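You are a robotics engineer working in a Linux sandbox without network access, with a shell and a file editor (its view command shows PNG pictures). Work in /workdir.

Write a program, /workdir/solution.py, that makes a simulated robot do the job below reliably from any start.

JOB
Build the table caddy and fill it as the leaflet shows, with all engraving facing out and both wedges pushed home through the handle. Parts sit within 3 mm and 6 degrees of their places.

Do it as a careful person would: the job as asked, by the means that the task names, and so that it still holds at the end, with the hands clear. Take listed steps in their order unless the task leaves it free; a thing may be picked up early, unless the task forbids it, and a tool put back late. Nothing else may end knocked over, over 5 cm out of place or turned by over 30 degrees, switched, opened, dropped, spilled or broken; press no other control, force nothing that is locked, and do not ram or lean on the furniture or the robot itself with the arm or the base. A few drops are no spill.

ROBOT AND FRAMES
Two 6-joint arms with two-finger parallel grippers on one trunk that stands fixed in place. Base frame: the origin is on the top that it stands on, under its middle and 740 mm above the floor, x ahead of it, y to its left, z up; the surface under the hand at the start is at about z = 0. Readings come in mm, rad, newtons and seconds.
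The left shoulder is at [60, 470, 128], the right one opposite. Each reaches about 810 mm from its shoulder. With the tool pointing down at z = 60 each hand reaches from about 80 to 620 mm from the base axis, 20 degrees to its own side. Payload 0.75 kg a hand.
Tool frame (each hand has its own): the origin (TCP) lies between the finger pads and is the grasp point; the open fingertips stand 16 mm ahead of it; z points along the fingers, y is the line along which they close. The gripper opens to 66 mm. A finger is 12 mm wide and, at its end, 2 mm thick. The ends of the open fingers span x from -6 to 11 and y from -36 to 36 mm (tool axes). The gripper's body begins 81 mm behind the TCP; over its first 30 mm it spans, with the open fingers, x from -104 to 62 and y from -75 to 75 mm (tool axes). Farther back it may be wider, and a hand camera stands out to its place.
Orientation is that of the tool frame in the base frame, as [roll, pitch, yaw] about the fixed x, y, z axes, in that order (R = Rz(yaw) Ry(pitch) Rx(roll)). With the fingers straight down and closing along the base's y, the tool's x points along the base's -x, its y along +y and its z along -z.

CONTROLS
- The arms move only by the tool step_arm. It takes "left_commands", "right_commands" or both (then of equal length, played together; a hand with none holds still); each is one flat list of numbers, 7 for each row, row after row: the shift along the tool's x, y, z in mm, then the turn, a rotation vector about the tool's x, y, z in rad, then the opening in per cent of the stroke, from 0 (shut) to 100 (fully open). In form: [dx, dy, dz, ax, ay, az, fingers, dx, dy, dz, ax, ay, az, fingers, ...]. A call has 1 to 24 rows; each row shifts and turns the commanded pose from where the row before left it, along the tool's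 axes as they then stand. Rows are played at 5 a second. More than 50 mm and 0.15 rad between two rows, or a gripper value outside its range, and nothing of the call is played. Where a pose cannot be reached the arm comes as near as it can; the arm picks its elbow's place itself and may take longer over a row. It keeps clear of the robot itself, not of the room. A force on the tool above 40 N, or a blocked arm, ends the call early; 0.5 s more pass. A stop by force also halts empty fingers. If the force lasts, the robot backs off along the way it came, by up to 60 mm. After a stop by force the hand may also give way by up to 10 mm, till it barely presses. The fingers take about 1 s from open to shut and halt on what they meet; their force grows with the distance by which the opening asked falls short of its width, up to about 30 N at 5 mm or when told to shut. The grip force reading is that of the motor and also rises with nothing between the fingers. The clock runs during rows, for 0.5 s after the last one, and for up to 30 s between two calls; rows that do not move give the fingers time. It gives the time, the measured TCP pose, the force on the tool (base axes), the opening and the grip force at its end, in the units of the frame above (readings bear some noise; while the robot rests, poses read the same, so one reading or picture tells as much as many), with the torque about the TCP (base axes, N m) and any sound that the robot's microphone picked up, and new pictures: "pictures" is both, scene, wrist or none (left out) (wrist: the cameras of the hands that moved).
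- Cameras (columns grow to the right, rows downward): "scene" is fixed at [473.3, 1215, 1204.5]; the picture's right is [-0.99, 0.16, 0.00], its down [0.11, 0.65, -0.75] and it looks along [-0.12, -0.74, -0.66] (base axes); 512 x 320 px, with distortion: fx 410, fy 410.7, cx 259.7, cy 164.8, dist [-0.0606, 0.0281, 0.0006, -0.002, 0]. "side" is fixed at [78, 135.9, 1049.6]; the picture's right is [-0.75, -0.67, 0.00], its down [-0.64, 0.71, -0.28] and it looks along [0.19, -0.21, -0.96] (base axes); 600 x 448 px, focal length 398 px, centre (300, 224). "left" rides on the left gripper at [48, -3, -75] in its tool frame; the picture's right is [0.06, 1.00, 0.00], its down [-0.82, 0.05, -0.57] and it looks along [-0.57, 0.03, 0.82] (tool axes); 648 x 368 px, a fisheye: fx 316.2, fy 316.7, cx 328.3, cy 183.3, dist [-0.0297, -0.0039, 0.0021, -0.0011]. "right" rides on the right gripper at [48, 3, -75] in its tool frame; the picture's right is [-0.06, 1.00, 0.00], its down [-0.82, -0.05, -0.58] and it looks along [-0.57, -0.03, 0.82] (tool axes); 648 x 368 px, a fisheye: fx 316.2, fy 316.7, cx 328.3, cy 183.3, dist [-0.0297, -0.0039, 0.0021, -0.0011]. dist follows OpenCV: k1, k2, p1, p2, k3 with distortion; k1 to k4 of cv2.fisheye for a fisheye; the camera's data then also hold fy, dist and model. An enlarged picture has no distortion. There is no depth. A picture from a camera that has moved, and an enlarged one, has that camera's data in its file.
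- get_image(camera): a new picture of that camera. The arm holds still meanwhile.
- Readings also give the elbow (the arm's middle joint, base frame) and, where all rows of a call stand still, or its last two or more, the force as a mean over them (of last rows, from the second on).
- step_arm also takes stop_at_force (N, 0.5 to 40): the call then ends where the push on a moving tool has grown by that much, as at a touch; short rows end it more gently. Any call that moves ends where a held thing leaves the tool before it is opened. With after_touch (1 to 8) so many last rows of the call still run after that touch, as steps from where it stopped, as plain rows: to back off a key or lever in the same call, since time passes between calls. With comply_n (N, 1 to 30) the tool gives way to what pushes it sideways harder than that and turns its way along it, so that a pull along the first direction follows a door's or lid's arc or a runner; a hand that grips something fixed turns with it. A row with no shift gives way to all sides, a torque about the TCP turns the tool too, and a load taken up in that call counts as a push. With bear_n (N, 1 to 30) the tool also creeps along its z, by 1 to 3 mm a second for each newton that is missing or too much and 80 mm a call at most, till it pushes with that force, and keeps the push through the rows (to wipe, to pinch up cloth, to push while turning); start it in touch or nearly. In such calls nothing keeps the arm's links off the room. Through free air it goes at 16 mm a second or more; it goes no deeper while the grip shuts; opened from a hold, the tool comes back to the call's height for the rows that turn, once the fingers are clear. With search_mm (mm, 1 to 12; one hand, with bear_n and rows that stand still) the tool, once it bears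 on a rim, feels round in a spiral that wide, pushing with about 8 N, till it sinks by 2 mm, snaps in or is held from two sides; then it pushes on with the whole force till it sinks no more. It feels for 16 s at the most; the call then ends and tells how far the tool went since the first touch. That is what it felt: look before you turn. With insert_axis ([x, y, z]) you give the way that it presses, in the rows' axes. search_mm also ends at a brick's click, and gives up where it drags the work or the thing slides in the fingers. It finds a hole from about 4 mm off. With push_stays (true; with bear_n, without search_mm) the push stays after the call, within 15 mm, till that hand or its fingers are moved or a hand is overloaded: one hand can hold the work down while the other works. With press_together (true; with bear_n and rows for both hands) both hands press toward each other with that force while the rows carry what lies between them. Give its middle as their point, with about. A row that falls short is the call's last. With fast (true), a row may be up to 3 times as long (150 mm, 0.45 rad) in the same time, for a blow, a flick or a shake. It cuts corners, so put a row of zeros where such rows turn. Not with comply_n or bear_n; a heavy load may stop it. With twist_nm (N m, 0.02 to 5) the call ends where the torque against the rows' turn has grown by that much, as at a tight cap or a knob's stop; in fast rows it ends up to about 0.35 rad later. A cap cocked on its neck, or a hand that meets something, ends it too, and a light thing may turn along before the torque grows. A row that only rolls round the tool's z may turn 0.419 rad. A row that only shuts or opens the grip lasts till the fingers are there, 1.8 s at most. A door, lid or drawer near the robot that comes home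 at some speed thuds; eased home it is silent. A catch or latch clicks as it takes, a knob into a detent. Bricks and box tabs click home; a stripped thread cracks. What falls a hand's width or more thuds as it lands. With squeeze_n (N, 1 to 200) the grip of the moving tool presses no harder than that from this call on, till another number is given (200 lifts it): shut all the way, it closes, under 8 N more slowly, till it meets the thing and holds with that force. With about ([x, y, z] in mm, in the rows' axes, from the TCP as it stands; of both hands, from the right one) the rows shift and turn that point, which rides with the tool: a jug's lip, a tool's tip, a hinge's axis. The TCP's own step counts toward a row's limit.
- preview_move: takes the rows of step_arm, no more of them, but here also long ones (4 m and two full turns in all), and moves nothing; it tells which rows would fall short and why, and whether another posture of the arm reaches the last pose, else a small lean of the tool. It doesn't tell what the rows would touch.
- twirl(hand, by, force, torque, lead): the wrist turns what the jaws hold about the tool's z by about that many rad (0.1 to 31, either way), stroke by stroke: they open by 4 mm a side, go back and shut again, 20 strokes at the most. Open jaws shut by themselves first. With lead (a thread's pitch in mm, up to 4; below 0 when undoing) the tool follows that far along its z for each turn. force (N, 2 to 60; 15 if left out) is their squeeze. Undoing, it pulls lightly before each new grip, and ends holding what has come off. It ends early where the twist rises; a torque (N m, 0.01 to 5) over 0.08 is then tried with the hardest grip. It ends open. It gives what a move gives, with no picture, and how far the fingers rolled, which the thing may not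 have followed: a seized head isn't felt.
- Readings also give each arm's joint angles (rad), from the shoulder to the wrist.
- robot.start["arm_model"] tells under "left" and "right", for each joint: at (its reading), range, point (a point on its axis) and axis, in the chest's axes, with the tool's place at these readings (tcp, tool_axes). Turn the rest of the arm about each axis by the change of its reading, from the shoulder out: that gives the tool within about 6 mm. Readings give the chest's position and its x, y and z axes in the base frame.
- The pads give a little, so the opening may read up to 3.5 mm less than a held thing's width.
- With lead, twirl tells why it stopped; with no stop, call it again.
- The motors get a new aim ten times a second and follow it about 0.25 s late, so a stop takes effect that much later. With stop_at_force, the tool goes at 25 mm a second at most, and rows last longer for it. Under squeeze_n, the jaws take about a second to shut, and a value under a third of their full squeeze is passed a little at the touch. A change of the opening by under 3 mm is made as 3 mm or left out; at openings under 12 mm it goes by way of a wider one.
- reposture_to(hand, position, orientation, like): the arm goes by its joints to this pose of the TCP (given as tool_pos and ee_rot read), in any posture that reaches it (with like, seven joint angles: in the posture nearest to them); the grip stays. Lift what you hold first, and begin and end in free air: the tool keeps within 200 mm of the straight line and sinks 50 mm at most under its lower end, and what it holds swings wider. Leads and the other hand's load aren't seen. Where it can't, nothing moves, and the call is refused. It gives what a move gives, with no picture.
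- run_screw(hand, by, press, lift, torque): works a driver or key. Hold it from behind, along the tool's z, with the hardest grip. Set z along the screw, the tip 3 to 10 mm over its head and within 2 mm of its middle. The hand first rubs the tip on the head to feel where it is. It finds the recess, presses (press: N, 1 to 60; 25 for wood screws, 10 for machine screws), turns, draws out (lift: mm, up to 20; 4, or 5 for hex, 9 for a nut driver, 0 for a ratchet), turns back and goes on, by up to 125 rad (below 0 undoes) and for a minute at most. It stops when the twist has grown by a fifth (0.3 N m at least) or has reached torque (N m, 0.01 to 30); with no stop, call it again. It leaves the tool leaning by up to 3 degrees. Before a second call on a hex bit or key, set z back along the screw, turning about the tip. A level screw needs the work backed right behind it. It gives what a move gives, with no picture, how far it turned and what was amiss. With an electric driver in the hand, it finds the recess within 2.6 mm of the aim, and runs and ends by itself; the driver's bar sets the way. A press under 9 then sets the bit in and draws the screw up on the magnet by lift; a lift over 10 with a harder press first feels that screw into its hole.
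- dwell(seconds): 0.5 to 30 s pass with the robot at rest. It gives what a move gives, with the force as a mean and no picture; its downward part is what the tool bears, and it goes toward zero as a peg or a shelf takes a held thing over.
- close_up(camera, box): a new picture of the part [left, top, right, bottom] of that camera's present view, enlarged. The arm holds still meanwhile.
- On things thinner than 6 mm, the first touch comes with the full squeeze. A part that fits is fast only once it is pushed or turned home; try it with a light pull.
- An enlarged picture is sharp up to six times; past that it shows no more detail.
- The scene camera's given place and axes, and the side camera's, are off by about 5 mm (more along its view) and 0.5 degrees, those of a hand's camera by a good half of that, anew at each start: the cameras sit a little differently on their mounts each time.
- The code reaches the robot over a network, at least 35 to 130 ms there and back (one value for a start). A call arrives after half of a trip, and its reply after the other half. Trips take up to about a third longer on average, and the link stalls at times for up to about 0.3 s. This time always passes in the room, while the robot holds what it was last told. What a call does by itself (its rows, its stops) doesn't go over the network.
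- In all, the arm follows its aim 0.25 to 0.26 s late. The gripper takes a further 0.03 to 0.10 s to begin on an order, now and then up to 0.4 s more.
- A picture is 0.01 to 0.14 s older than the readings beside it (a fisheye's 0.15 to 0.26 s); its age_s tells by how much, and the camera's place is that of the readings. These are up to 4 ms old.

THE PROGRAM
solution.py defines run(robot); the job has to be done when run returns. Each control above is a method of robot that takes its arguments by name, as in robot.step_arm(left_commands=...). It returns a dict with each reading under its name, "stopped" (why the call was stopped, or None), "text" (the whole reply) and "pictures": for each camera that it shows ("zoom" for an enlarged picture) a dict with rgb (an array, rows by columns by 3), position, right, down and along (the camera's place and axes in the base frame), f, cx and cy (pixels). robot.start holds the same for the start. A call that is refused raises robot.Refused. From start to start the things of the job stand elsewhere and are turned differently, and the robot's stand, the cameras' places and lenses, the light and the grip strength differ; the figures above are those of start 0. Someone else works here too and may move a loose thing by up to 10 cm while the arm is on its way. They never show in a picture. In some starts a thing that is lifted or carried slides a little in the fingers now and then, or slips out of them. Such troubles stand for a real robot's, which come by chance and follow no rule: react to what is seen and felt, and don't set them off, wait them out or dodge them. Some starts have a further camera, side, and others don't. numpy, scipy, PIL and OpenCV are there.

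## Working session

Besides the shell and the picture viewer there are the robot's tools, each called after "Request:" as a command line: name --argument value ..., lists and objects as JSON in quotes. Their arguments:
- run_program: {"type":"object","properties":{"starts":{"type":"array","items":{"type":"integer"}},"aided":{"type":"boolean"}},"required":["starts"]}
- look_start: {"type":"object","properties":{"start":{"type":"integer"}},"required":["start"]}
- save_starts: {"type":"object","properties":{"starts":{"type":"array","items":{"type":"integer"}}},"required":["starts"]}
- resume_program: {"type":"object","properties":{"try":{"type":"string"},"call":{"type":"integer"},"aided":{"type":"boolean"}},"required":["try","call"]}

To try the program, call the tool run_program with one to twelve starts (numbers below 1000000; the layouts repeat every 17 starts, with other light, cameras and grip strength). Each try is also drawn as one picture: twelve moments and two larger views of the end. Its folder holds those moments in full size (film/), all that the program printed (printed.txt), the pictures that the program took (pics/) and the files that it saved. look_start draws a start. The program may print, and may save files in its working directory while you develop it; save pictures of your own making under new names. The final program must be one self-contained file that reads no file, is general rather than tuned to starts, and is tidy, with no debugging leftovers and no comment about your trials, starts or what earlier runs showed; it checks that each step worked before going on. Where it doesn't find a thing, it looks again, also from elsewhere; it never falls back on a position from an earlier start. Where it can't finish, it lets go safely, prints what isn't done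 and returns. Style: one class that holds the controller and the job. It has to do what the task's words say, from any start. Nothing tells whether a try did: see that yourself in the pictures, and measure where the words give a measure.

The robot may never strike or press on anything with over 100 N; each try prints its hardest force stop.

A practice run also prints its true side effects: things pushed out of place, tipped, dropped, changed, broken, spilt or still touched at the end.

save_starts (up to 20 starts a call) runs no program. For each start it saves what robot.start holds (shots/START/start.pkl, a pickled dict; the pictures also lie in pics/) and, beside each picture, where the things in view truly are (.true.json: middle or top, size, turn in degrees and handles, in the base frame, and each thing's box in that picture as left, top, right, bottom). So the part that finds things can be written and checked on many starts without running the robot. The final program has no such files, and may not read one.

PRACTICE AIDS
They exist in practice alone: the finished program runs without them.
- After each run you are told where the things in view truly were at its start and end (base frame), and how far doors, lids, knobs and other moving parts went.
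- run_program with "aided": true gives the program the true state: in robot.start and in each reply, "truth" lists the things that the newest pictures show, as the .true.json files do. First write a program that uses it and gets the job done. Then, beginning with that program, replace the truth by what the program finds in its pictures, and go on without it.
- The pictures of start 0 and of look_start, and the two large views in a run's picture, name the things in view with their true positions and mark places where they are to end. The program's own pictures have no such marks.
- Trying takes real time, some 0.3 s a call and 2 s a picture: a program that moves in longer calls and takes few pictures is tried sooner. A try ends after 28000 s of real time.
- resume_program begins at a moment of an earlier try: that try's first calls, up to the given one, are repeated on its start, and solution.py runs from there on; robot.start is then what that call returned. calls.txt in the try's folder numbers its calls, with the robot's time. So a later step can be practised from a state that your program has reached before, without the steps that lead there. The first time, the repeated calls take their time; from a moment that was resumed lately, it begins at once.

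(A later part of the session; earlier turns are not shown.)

```bash
cd /workdir; wc -l src/*.py; cat src/a_geometry.py src/b_shapes.py src/b2_models.py
```

```text
  219 src/a_geometry.py
  164 src/b2_models.py
  109 src/b_shapes.py
  110 src/c_pictures.py
  261 src/d_estimate.py
  265 src/e_motion.py
  245 src/f_handling.py
    3 src/z_run.py
 1376 total
"""Builds the table caddy and fills it.

The hand cameras fit outline models of the parts to their pictures. One Kalman filter holds the
poses of all things together with the calibration of both arms, so that every picture also tells
where the fingers truly are. Lengths are in mm, poses are 4 x 4 matrices, and a twist is a shift
followed by a rotation vector.
"""
import itertools
from types import SimpleNamespace as Record

import cv2
import numpy as np
from scipy.linalg import block_diag
from scipy.sparse.csgraph import dijkstra
from scipy.spatial import ConvexHull
from scipy.spatial.transform import Rotation

DEG = np.pi / 180
X, Y, Z = np.eye(3)


# ---------------------------------------------------------------- poses

def rot(vector):
    return cv2.Rodrigues(np.array(vector, float))[0]


def rotvec(R):
    axis = np.array([R[2, 1] - R[1, 2], R[0, 2] - R[2, 0], R[1, 0] - R[0, 1]]) / 2
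    sine, cosine = np.linalg.norm(axis), (np.trace(R) - 1) / 2
    if cosine < -0.99:
        return Rotation.from_matrix(R).as_rotvec()
    return axis * np.arctan2(sine, cosine) / max(sine, 1e-12)


def pose(R=None, p=(0, 0, 0)):
    T = np.eye(4)
    T[:3, 3] = p
    if R is not None:
        T[:3, :3] = R
    return T


def shift(x=0.0, y=0.0, z=0.0):
    return pose(None, (x, y, z))


def turn(axis, degrees):
    return pose(rot(np.eye(3)["xyz".index(axis)] * degrees * DEG))


def inv(T):
    return pose(T[:3, :3].T, -T[:3, :3].T @ T[:3, 3])


def apply(T, points):
    return np.asarray(points, float) @ T[:3, :3].T + T[:3, 3]


def screw(twist):
    return pose(rot(twist[3:]), rot(twist[3:] / 2) @ twist[:3])


def gap(A, B):
    """The step from pose A to pose B, in A's axes."""
    D = inv(A) @ B
    return np.r_[D[:3, 3], rotvec(D[:3, :3])]


def span(A, B):
    """How far apart two poses are, counting a turn by the way it moves a hand's length."""
    step = gap(A, B)
    return np.linalg.norm(step[:3]) + 150 * np.linalg.norm(step[3:])


def blend(A, B, share):
    step = gap(A, B) * share
    return A @ pose(rot(step[3:]), step[:3])


def adjoint(T):
    R, (x, y, z) = T[:3, :3], T[:3, 3]
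    A = np.zeros((6, 6))
    A[:3, :3] = A[3:, 3:] = R
    A[:3, 3:] = np.array([[0, -z, y], [z, 0, -x], [-y, x, 0]]) @ R
    return A


def unit(v):
    return v / (np.linalg.norm(v, axis=-1, keepdims=True) + 1e-12)


def heading(v):
    return np.arctan2(v[1], v[0]) / DEG


DOWN = turn("y", 180)
UPRIGHT = turn("x", 90)


# ---------------------------------------------------------------- convex solids

def corners(x0, x1, y0, y1, z0, z1):
    return list(itertools.product((x0, x1), (y0, y1), (z0, z1)))


def solid(points, step=8.0):
    """A convex solid: ten bounding planes, and points along its edges."""
    points = np.unique(np.array(points, float), axis=0)
    planes = np.unique(np.round(ConvexHull(points).equations, 6) + 0.0, axis=0)
    on = np.abs(points @ planes[:, :3].T + planes[:, 3]) < 1e-2
    rim = [np.linspace(points[i], points[j], int(np.linalg.norm(points[i] - points[j]) / step) + 2)
           for i, j in itertools.combinations(range(len(points)), 2) if (on[i] & on[j]).sum() >= 2]
    return Record(planes=np.resize(planes, (10, 4)), points=np.unique(np.vstack(rim), axis=0))


def block(*limits, step=8.0):
    return solid(corners(*limits), step)


def column(radius, z0, z1, top=None):
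    angles = np.arange(8) * 45 * DEG
    return solid([(1.04 * r * np.cos(a), 1.04 * r * np.sin(a), z)
                  for r, z in ((radius, z0), (top or radius, z1)) for a in angles])


def placed(T, solids):
    """The planes of solids that stand at T, as an array of solids by planes by 4."""
    return np.array([s.planes for s in solids]) @ inv(T)


def gather(parts):
    """The planes and the points of (pose, solids) pairs."""
    return Record(planes=np.vstack([placed(T, solids) for T, solids in parts]),
                  points=np.vstack([apply(T, s.points) for T, solids in parts for s in solids]))


def distances(planes, points):
    """How far each point lies outside the nearest solid."""
    flat = planes.reshape(-1, 4).astype(np.float32)
    heights = flat[:, :3] @ points.T.astype(np.float32) + flat[:, 3:]
    return heights.reshape(len(planes), 10, len(points)).max(1).min(0)


def blocked(planes, eye, points, margin):
    """Which points are hidden from the eye by a solid."""
    start = (planes[..., :3] @ eye + planes[..., 3] - margin)[..., None]
    end = planes[..., :3] @ points.T + planes[..., 3:] - margin
    near = ~((start > 0) & (end > 0)).any(1).all(1)
    start, end = start[near], end[near]
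    where = start / np.where(np.abs(start - end) < 1e-9, 1e-9, start - end)
    enter = np.where(start > end, where, 0).max(1)
    leave = np.where(start < end, where, 1).min(1)
    return (enter < leave).any(0)


# ---------------------------------------------------------------- the arms

HANDS = ("left", "right")
OTHER = {"left": "right", "right": "left"}
SHOULDER = {"left": np.array([60.0, 470, 128]), "right": np.array([60.0, -470, 128])}
ELBOW, FOREARM, TOOL = np.array([59.55, 0, 300]), 300.0, 199.7
JOINT_LOW = np.array([-2.6, -1.3, 0.42, -2.3, 0.25, -3.0])
JOINT_HIGH = np.array([2.6, 1.18, 2.9, 2.3, 2.15, 3.0])
STROKE = 66.0
TIP, PAD = 16.0, 2.5

FINGER = solid(corners(-3.5, 8.5, 0, 2, TIP, TIP) + corners(-26, 32, 5, 29, -40, -58), 4.0)
PALM = [block(-22, 27, -75, 75, -96, -76), block(-20, 25, -48, 48, -76, -56),
        block(-108, -55, -27, 27, -137, -86), block(42, 64, -13, 13, -98, -76),
        block(-60, 27, -35, 35, -205, -96, step=20)]
UPPER_ARM = [block(-35, 80, -45, 45, 60, 335, step=40)]
LOWER_ARM = [block(-32, 32, -38, 38, -30, FOREARM + 25, step=25)]


def arm_frames(hand, q):
    """The frames of the six joints and of the tool."""
    frames, T = [], pose(None, SHOULDER[hand])
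    links = (0, 0, ELBOW, (0, 0, FOREARM), 0, 0)
    for angle, axis, link in zip(q, (2, 1, 1, 2, 1, 2), links):
        T = T @ pose(rot(np.eye(3)[axis] * angle), link)
        frames.append(T)
    return frames + [T @ shift(z=TOOL)]


def arm_joints(hand, T):
    """The joint angles for a tool pose, with the elbow up and the wrist bent forward."""
    x, y, z = T[:3, 3] - TOOL * T[:3, 2] - SHOULDER[hand]
    upper, crook = np.linalg.norm(ELBOW), np.arctan2(ELBOW[0], ELBOW[2])
    cosine = (x * x + y * y + z * z - upper ** 2 - FOREARM ** 2) / (2 * upper * FOREARM)
    bend = np.arccos(np.clip(cosine, -1, 1))
    waist = np.arctan2(y, x)
    lean = (np.arctan2(np.hypot(x, y), z) - crook
            - np.arctan2(FOREARM * np.sin(bend), upper + FOREARM * np.cos(bend)))
    M = (rot((0, 0, waist)) @ rot((0, lean + bend + crook, 0))).T @ T[:3, :3]
    return np.array([waist, lean, bend + crook, np.arctan2(M[1, 2], M[0, 2]),
                     np.arccos(np.clip(M[2, 2], -1, 1)), np.arctan2(M[2, 1], -M[2, 0])])


def joint_twists(frames):
    """The tool's twist about the base's origin for a turn of each joint."""
    axes = np.array([T[:3, k] for T, k in zip(frames, (2, 1, 1, 2, 1, 2))])
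    return np.vstack([np.cross([T[:3, 3] for T in frames[:6]], axes).T, axes.T])


def joint_loads(frames, twists):
    """The moment of the arm's weight about each joint, in kg m."""
    masses = np.array([apply(frames[1], ELBOW / 2), apply(frames[2], (0, 0, FOREARM / 2)),
                       apply(frames[6], (-10, 0, -110))])
    rise = twists[2] + masses[:, 1:2] * twists[3] - masses[:, 0:1] * twists[4]
    carried = np.array([[1, 1, 0, 0, 0, 0], [1, 1, 1, 0, 0, 0], [1, 1, 1, 1, 1, 1]])
    return -0.8 * (rise * carried).sum(0) / 1000


def gripper(tool, opening):
    """The (pose, solids) pairs of a gripper, the fingers first."""
    return [(tool @ np.diag([1.0, side, 1, 1]) @ shift(y=opening / 2), [FINGER]) for side in (1, -1)] + [(tool, PALM)]


# ---------------------------------------------------------------- the things

THICK = 5.6
BASE_THICK, BASE_TOP = 10.2, 10.5
WALL = 50.0


def arc(x, y, radius, start, end, count=7):
    angles = np.linspace(start, end, count) * DEG
    return list(zip(x + radius * np.cos(angles), y + radius * np.sin(angles)))


def slot(x, y, width, height):
    return [(x + sx * width / 2, y + sy * height / 2) for sx, sy in ((-1, -1), (1, -1), (1, 1), (-1, 1))]


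def hole(x, y, diameter):
    return arc(x, y, diameter / 2, 0, 350, 36)


def tab(x, width, y, length):
    side = np.sign(length) * width / 2
    return [(x + side, y), (x + side, y + length), (x - side, y + length), (x - side, y)]


def mirrored(half):
    return half + [(-x, y) for x, y in half[::-1]]


def plate(outline, holes=(), boxes=None, sharp=(-999, 999), thick=THICK):
    """A flat part in its x-y plane. Its edges are bevelled, and so left out, beyond `sharp` in y."""
    loops = [np.array(outline, float)] + [np.array(h, float)[::-1] for h in holes]
    low, high = loops[0].min(0), loops[0].max(0)
    mask = np.zeros(((high - low + 16) * 2).astype(int)[::-1], np.uint8)
    cv2.fillPoly(mask, [np.round((loop - low + 8) * 32).astype(np.int32) for loop in loops], 1, shift=4)
    depth = (cv2.distanceTransform(mask, cv2.DIST_L2, 3) - cv2.distanceTransform(1 - mask, cv2.DIST_L2, 3)) / 2
    points, normals = [], []
    for loop in loops:
        for a, b in zip(loop, np.roll(loop, -1, 0)):
            length = np.linalg.norm(b - a)
            count = max(1, int(length / 2.5)) if length > 1.2 else 0
            for p in a + (np.arange(count)[:, None] + 0.5) / max(count, 1) * (b - a):
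                if sharp[0] < p[1] < sharp[1]:
                    points.append((*p, 0))
                    normals.append(((b - a)[1] / length, (a - b)[0] / length, 0))
    boxes = boxes or [(low[0], high[0], low[1], high[1])]
    return Record(flat=True, points=np.array(points), normals=np.array(normals), depth=depth, low=low, high=high,
                  thick=thick, middle=np.r_[(low + high) / 2, 0],
                  solids=[block(*b, -thick / 2, thick / 2, step=6.0) for b in boxes])


def inside(shape, xy):
    """How deep points lie inside a plate's outline."""
    index = np.clip(np.round((xy - shape.low + 8) * 2).astype(int), 0, np.array(shape.depth.shape[::-1]) - 1)
    return shape.depth[index[..., 1], index[..., 0]]


def plate_cuts(shape, eye, points, margin):
    """Which sight lines meet a plate before their point, and which meet it behind."""
    rays = points - eye
    limits = np.array([np.r_[shape.low - 2, -shape.thick / 2], np.r_[shape.high + 2, shape.thick / 2]])
    cuts = (limits[:, None] - eye) / np.where(np.abs(rays) < 1e-9, 1e-9, rays)
    enter, leave = np.maximum(cuts.min(0).max(1), 0), cuts.max(0).min(1)
    where = np.linspace(enter, leave, 6)
    met = (enter < leave) & (inside(shape, eye[:2] + where[..., None] * rays[:, :2]) > -margin)
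    return (met & (where < 0.998)).any(0), (met & (where >= 0.998)).any(0)


FACE_ON_RIM, FACE_ON_GROUND, RIM_ON_GROUND, BODY, CAP = range(5)


def plate_edges(shape, eye):
    """The edges that the eye sees: points, tangents, outward directions and kinds."""
    P, N = shape.points, shape.normals
    tangents = np.cross((0, 0, 1), N)
    up = np.array([0, 0, np.copysign(1, eye[2])])
    face, back = P + up * shape.thick / 2, P - up * shape.thick / 2
    rim = ((eye - P) * N).sum(1) > 0
    if abs(eye[2]) < 0.1 * np.linalg.norm(eye - shape.middle):
        probe = P[:, None, :2] + unit(eye - P)[:, None, :2] * np.arange(3, 150, 6)[:, None]
        rim &= (inside(shape, probe) < 0).all(1) & ((unit(eye - P) * N).sum(1) > 0.3)
        outward = np.repeat([up, -up], rim.sum(), 0)
        return (np.vstack([face[rim], back[rim]]), np.vstack([tangents[rim]] * 2), outward,
                np.full(len(outward), RIM_ON_GROUND))
    share = (face[:, 2] - eye[2]) / (back[:, 2] - eye[2])
    clear = rim & (inside(shape, eye[:2] + share[:, None] * (back - eye)[:, :2]) < -0.8)
    return (np.vstack([face, back[clear]]), np.vstack([tangents, tangents[clear]]), np.vstack([N, N[clear]]),
            np.r_[np.where(clear, FACE_ON_RIM, FACE_ON_GROUND), np.full(clear.sum(), RIM_ON_GROUND)])


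BOARD = [p for k, (x, y) in enumerate(((101, 61), (-101, 61), (-101, -61), (101, -61)))
         for p in arc(x, y, 5, 90 * k, 90 * k + 90)]
BASE = plate(BOARD, [slot(x, y, 24.5, 5.85) for x in (-55, 55) for y in (-56, 0, 56)]
             + [slot(x, y, 5.85, 18.5) for x in (-96, 96) for y in (-35, 35)], thick=BASE_THICK)
DECK = plate(BOARD, [slot(x, y, 6.1, 14.6) for x in (-96, 96) for y in (-35, 35)]
             + [slot(0, 0, 100.7, 6.25), slot(0, -47, 56.5, 6.7), hole(0, 37, 29)]
             + [hole(x, y, d) for x in (-66, 66) for y, d in ((-28, 36.3), (28.5, 44.3))])
HANDLE = plate(mirrored(tab(55, 24, 0, -8) + [(92.45, 0), (92.45, WALL), (49.9, WALL)] + arc(35.9, 109, 14, 0, 90)
                        + [(35.9, 125)]),
               [arc(24.5, 95.8, 11.5, -90, 90, 9) + arc(-24.5, 95.8, 11.5, 90, 270, 9)]
               + [slot(x, 61.6, 6.1, 13.6) for x in (-24, 24)],
               [(-92.45, 92.45, -8, WALL), (-50, 50, WALL, 125)], (-5.5, 122.5))
LONG_WALL = plate(mirrored(tab(55, 24, 0, -8) + [(92.45, 0), (92.45, WALL)]), sharp=(-5.5, 999))
END_WALL = plate(mirrored(tab(35, 18, 0, -8) + [(58.9, 0), (58.9, WALL)] + tab(35, 14, WALL, 6)),
                 sharp=(-5.5, 53.5))
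PLAQUE = plate(mirrored([(27.5, 0)] + arc(22.5, 107, 5, 0, 90)), sharp=(2.5, 999))
WEDGE = plate([(-16, 0), (20, 0), (20, 11.5), (0, 13), (0, 32), (-16, 32)], boxes=[(-16, 0, 0, 32), (0, 20, 0, 13)])


def turned(*profile):
    """A round thing standing on its origin, from (radius, bottom, top) sections."""
    height = profile[-1][2]
    return Record(flat=False, profile=profile, radius=profile[0][0], height=height,
                  middle=np.array([0, 0, height / 2]), solids=[column(*section) for section in profile])


def round_edges(shape, eye):
    """The outline of a round thing as the eye sees it, in the form of plate_edges."""
    bearing, away = np.arctan2(eye[1], eye[0]), np.hypot(eye[0], eye[1])
    edges = []
    for (radius, bottom, top), kind in zip(shape.profile, (BODY, CAP)):
        half = np.arccos(min(radius / away, 1))
        for angle in (bearing - half, bearing + half) if half > 0.5 else ():
            out = np.array([np.cos(angle), np.sin(angle), 0])
            edges += [(*radius * out + z * Z, *Z, *out, kind) for z in np.arange(bottom + 4, top - 2, 2.0)]
        middle, z = (bearing, bottom + 0.7) if kind == BODY else (bearing + np.pi, top - 0.7)
        for angle in middle + np.linspace(-1.1, 1.1, 18) if eye[2] > top + 10 else ():
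            out = np.array([np.cos(angle), np.sin(angle), 0])
            edges.append((*(radius - 0.7) * out + z * Z, *np.cross(Z, out), *out, kind))
    edges = np.reshape(edges, (-1, 10))
    return edges[:, :3], edges[:, 3:6], edges[:, 6:9], edges[:, 9].astype(int)


def fixture(*solids):
    return Record(flat=False, profile=None, solids=list(solids))


BOTTLE = turned((21, 0, 102), (18, 104, 120), (6, 120, 146))
SHAKER = turned((17, 0, 72), (16, 72, 85), (11, 85, 88))
DISPENSER = turned((13.5, 0, 72), (13.5, 72, 87))
SHAPES = {
    "base": BASE, "handle": HANDLE, "first end wall": END_WALL, "second end wall": END_WALL,
    "far long wall": LONG_WALL, "near long wall": LONG_WALL, "deck": DECK,
    "first wedge": WEDGE, "second wedge": WEDGE, "plaque": PLAQUE,
    "salt": SHAKER, "pepper": SHAKER, "toothpicks": DISPENSER, "ketchup": BOTTLE, "mustard": BOTTLE,
    "racks": fixture(block(-128, 128, -80, 80, 0, 24), block(70, 120, -370, -160, 0, 8),
                     block(83, 107, -370, -160, 0, 24),
                     block(-92, 22, -576, -564, 0, 19), block(-92, 22, -506, -494, 0, 19)),
    "walls": fixture(block(380, 900, -1500, 900, 0, 900, step=4000), block(-900, 900, -1500, -875, 0, 900, step=4000)),
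    "leaflet": fixture(solid([(x, y, z) for x, z in ((-98, 0), (98, 0), (0, 268)) for y in (-211, 211)])),
}
MAST = [column(50, 0, 80), solid(corners(-50, 28, -30, 30, 80, 80) + corners(-260, -140, -30, 30, 800, 800), 20)]
ROOM = [(np.eye(4), [block(-2000, 2000, -2000, 2000, -100, 0, step=4000), *MAST])]
ROOM += [(shift(*SHOULDER[hand][:2]), [column(100, 0, 40)]) for hand in HANDS]
CONDIMENTS = ("salt", "pepper", "toothpicks", "ketchup", "mustard")
TINTS = {"salt": (0.5, 0, 0.5), "pepper": (-0.4, -0.4, -0.2), "toothpicks": (-1.2, 2, -0.8), "ketchup": (1, -1, 0),
         "mustard": (0, 1, -1)}
WEDGES = ("second wedge", "first wedge")

# Where each part stands in the racks, and where the leaflet has it on the base.
IN_RACK = {name: shift(x, y, z) @ turn("z", -90) @ UPRIGHT for name, (x, y, z) in {
    "handle": (110, 0, 16), "first end wall": (-110, 0, 16), "second end wall": (-55, 0, 16),
    "far long wall": (0, 0, 16), "near long wall": (55, 0, 16),
    "first wedge": (95, -345, 8), "second wedge": (95, -280, 8), "plaque": (95, -195, 8)}.items()}
SPARE_SLOT = shift(55, 20, 8) @ turn("z", -90) @ UPRIGHT
TOP = shift(z=BASE_THICK / 2)
ON_BASE = {
    "base": np.eye(4),
    "handle": TOP @ UPRIGHT,
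    "first end wall": TOP @ shift(x=-96) @ turn("z", 90) @ UPRIGHT,
    "second end wall": TOP @ shift(x=96) @ turn("z", 90) @ UPRIGHT,
    "far long wall": TOP @ shift(y=56) @ turn("z", 180) @ UPRIGHT,
    "near long wall": TOP @ shift(y=-56) @ UPRIGHT,
    "deck": TOP @ shift(z=WALL + THICK / 2),
    "first wedge": TOP @ shift(-24, -THICK / 2, WALL + THICK) @ turn("z", 90) @ UPRIGHT,
    "second wedge": TOP @ shift(24, -THICK / 2, WALL + THICK) @ turn("z", 90) @ UPRIGHT,
    "salt": TOP @ shift(-66, -28), "pepper": TOP @ shift(66, -28), "toothpicks": TOP @ shift(0, 37),
    "ketchup": TOP @ shift(-66, 28.5), "mustard": TOP @ shift(66, 28.5),
    "plaque": TOP @ shift(y=-47) @ UPRIGHT,
}
SITE = shift(226, 8, BASE_TOP - BASE_THICK / 2) @ turn("z", 180)


def pinches(places, y, tilts):
    """(Cost, grasp) pairs that pinch a standing plate from above, with the fingertips at x, y."""
    return [(abs(tilt - tilts[0]) / 10, shift(x, y) @ turn("z", tilt) @ UPRIGHT @ turn("z", roll) @ shift(-PAD, 0, -TIP))
            for x in places for tilt in tilts for roll in (0, 180)]


def web_pinches(places, thick, depth):
    """(Cost, grasp) pairs that pinch a lying plate between one of its holes and its edge."""
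    return [(0, shift(x, y, thick / 2 - depth) @ turn("z", roll) @ DOWN @ shift(-PAD, 0, -TIP))
            for x, y in places for roll in (0, 180)]


def gate(level, corner=(0, 0), edge=0.0, tilt=0.0, inset=0.0, play=0.6):
    """An opening that a part meets at a level short of its place, with an edge of some length.

    The part is tilted for a corner to lead. That corner is set in by `inset`, dipped by `depth`, and slid to
    the opening's end, which lies at most `play` beyond. It is deeper than `drop` once all the edge is in.
    """
    slope = edge * np.sin(tilt * DEG)
    return Record(level=level, corner=np.array([*corner, 0.0]), tilt=tilt, inset=inset, play=play,
                  depth=np.clip(0.8 * slope, 0.3, 4), drop=max(slope + 0.6, 2.2))


def handling(hand, host, grasps, clear, feet, gates, views, twins=(), width=THICK, room=18, squeeze=200, back=Y):
    """How a part is handled.

    The host is the part that guides it in, and `back` is its own axis along which it would come out. The fingers
    open by `room` more than its width, and are off it `clear` further back. The views are bearings and tilts to
    watch it from, and the twins are the turns that leave it looking the same.
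    """
    return Record(hand=hand, host=host, grasps=grasps, clear=clear, feet=np.array(feet, float), gates=gates,
                  views=views, twins=[np.eye(4), *twins], width=width, opening=min(width + room, STROKE),
                  squeeze=squeeze, back=back)


def condiment_handling(shape, height):
    spins = [turn("z", angle) for angle in range(0, 360, 20)]
    grasps = [(abs(tilt) / 10, shift(z=height) @ spin @ turn("y", tilt) @ DOWN @ shift(-PAD))
              for tilt in (0, 8, -8, 16, -16, 30, -30, 45, -45, 60, -60) for spin in spins]
    return handling("right", "deck", grasps, 34, [(0, 0, 0)], [gate(WALL + THICK)], [(-140, 50), (-50, 50)], spins[1:],
                    2 * shape.radius, 24, 15, Z)


def both(x, y, z=0):
    return [(-x, y, z), (x, y, z)]


LEANS = (0, 10, -10, 20, -20, 30, -30, 40, -40)
FLIP = [turn("y", 180)]
END_GATES = [gate(8, (44, -8), 18, 6.5, 1.8)]
LONG_GATES = [gate(WALL, (92.45, 0), 185, 3.5, 3, 1.5), gate(8, (67, -8), 24, 2, 0.7)]
HANDLING = {name: how for names, how in [
    (["base"], handling("left", None, web_pinches(itertools.product((-55, 55), (-62.5, 62.5)), BASE_THICK, 5), 9,
                        both(0, 0), [], [], [turn("z", 180)], 7, 5.5)),
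    (["handle"], handling("left", "base", pinches([0], 105, LEANS), 24, both(67, -8),
                          [gate(8, (67, -8), 24, 6.5, 1.8)], [(60, 55), (145, 55)], FLIP)),
    (["first end wall"], handling("left", "base", pinches([-20, 20], 30, LEANS), 30, both(44, -8), END_GATES,
                                  [(150, 55), (120, 50)], FLIP)),
    (["second end wall"], handling("left", "base", pinches([-20, 20], 30, LEANS), 30, both(44, -8), END_GATES,
                                   [(120, 50), (60, 55)], FLIP)),
    (["far long wall"], handling("left", "base", pinches([0], 38, LEANS), 16, both(67, -8), LONG_GATES,
                                 [(60, 55), (145, 55)])),
    (["near long wall"], handling("left", "base", pinches([0], 38, LEANS), 16, both(67, -8), LONG_GATES,
                                  [(100, 25), (150, 35)])),
    (["deck"], handling("right", "handle", web_pinches([(0, 58.2)], THICK, THICK + 1.5), 12, both(40, 0, -THICK / 2),
                        [gate(125 - WALL)], [(-120, 55), (-35, 55)], [], 15.5, 12, back=Z)),
    (WEDGES, handling("left", "handle", pinches([-7], 23, (45, 50, 40, 55)), 18, [(20, 0, 0), (0, 13, 0)],
                      [gate(20)], [(175, 45), (150, 35)], back=-X)),
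    (["plaque"], handling("left", "deck", pinches([0], 88, LEANS), 28, both(27.5, 0),
                          [gate(WALL + THICK, (27.5, 0), 55, 4, 1.8, 1.0)], [(120, 35), (165, 45)])),
    (["salt", "pepper"], condiment_handling(SHAKER, 82)),
    (["toothpicks"], condiment_handling(DISPENSER, 82)),
    (["ketchup", "mustard"], condiment_handling(BOTTLE, 93)),
] for name in names}


def spread(*values):
    """Three lengths in mm and three angles in degrees."""
    return np.array(values) * [1, 1, 1, DEG, DEG, DEG]


PLAY = spread(0.5, 0.5, 0.5, 0.12, 0.12, 0.12)
SIGHT = spread(0.06, 0.06, 0.8, 0.25, 0.25, 0.04)
TRUST = np.array([1.0, 0.7, 0.3, 0.5, 0.25])
LEVERS = np.array([550, 550, 400, 220, 220, 110])
RUN_UP = np.array([1.0, -1.8, -1.5, -1.4, 1.4, 1.6]) * DEG
PARKED = {hand: shift(260, 330 * side, 300) @ turn("z", -30 * side) @ DOWN for hand, side in zip(HANDS, (1, -1))}
MARGIN, ARM_MARGIN = 20.0, 10.0
```

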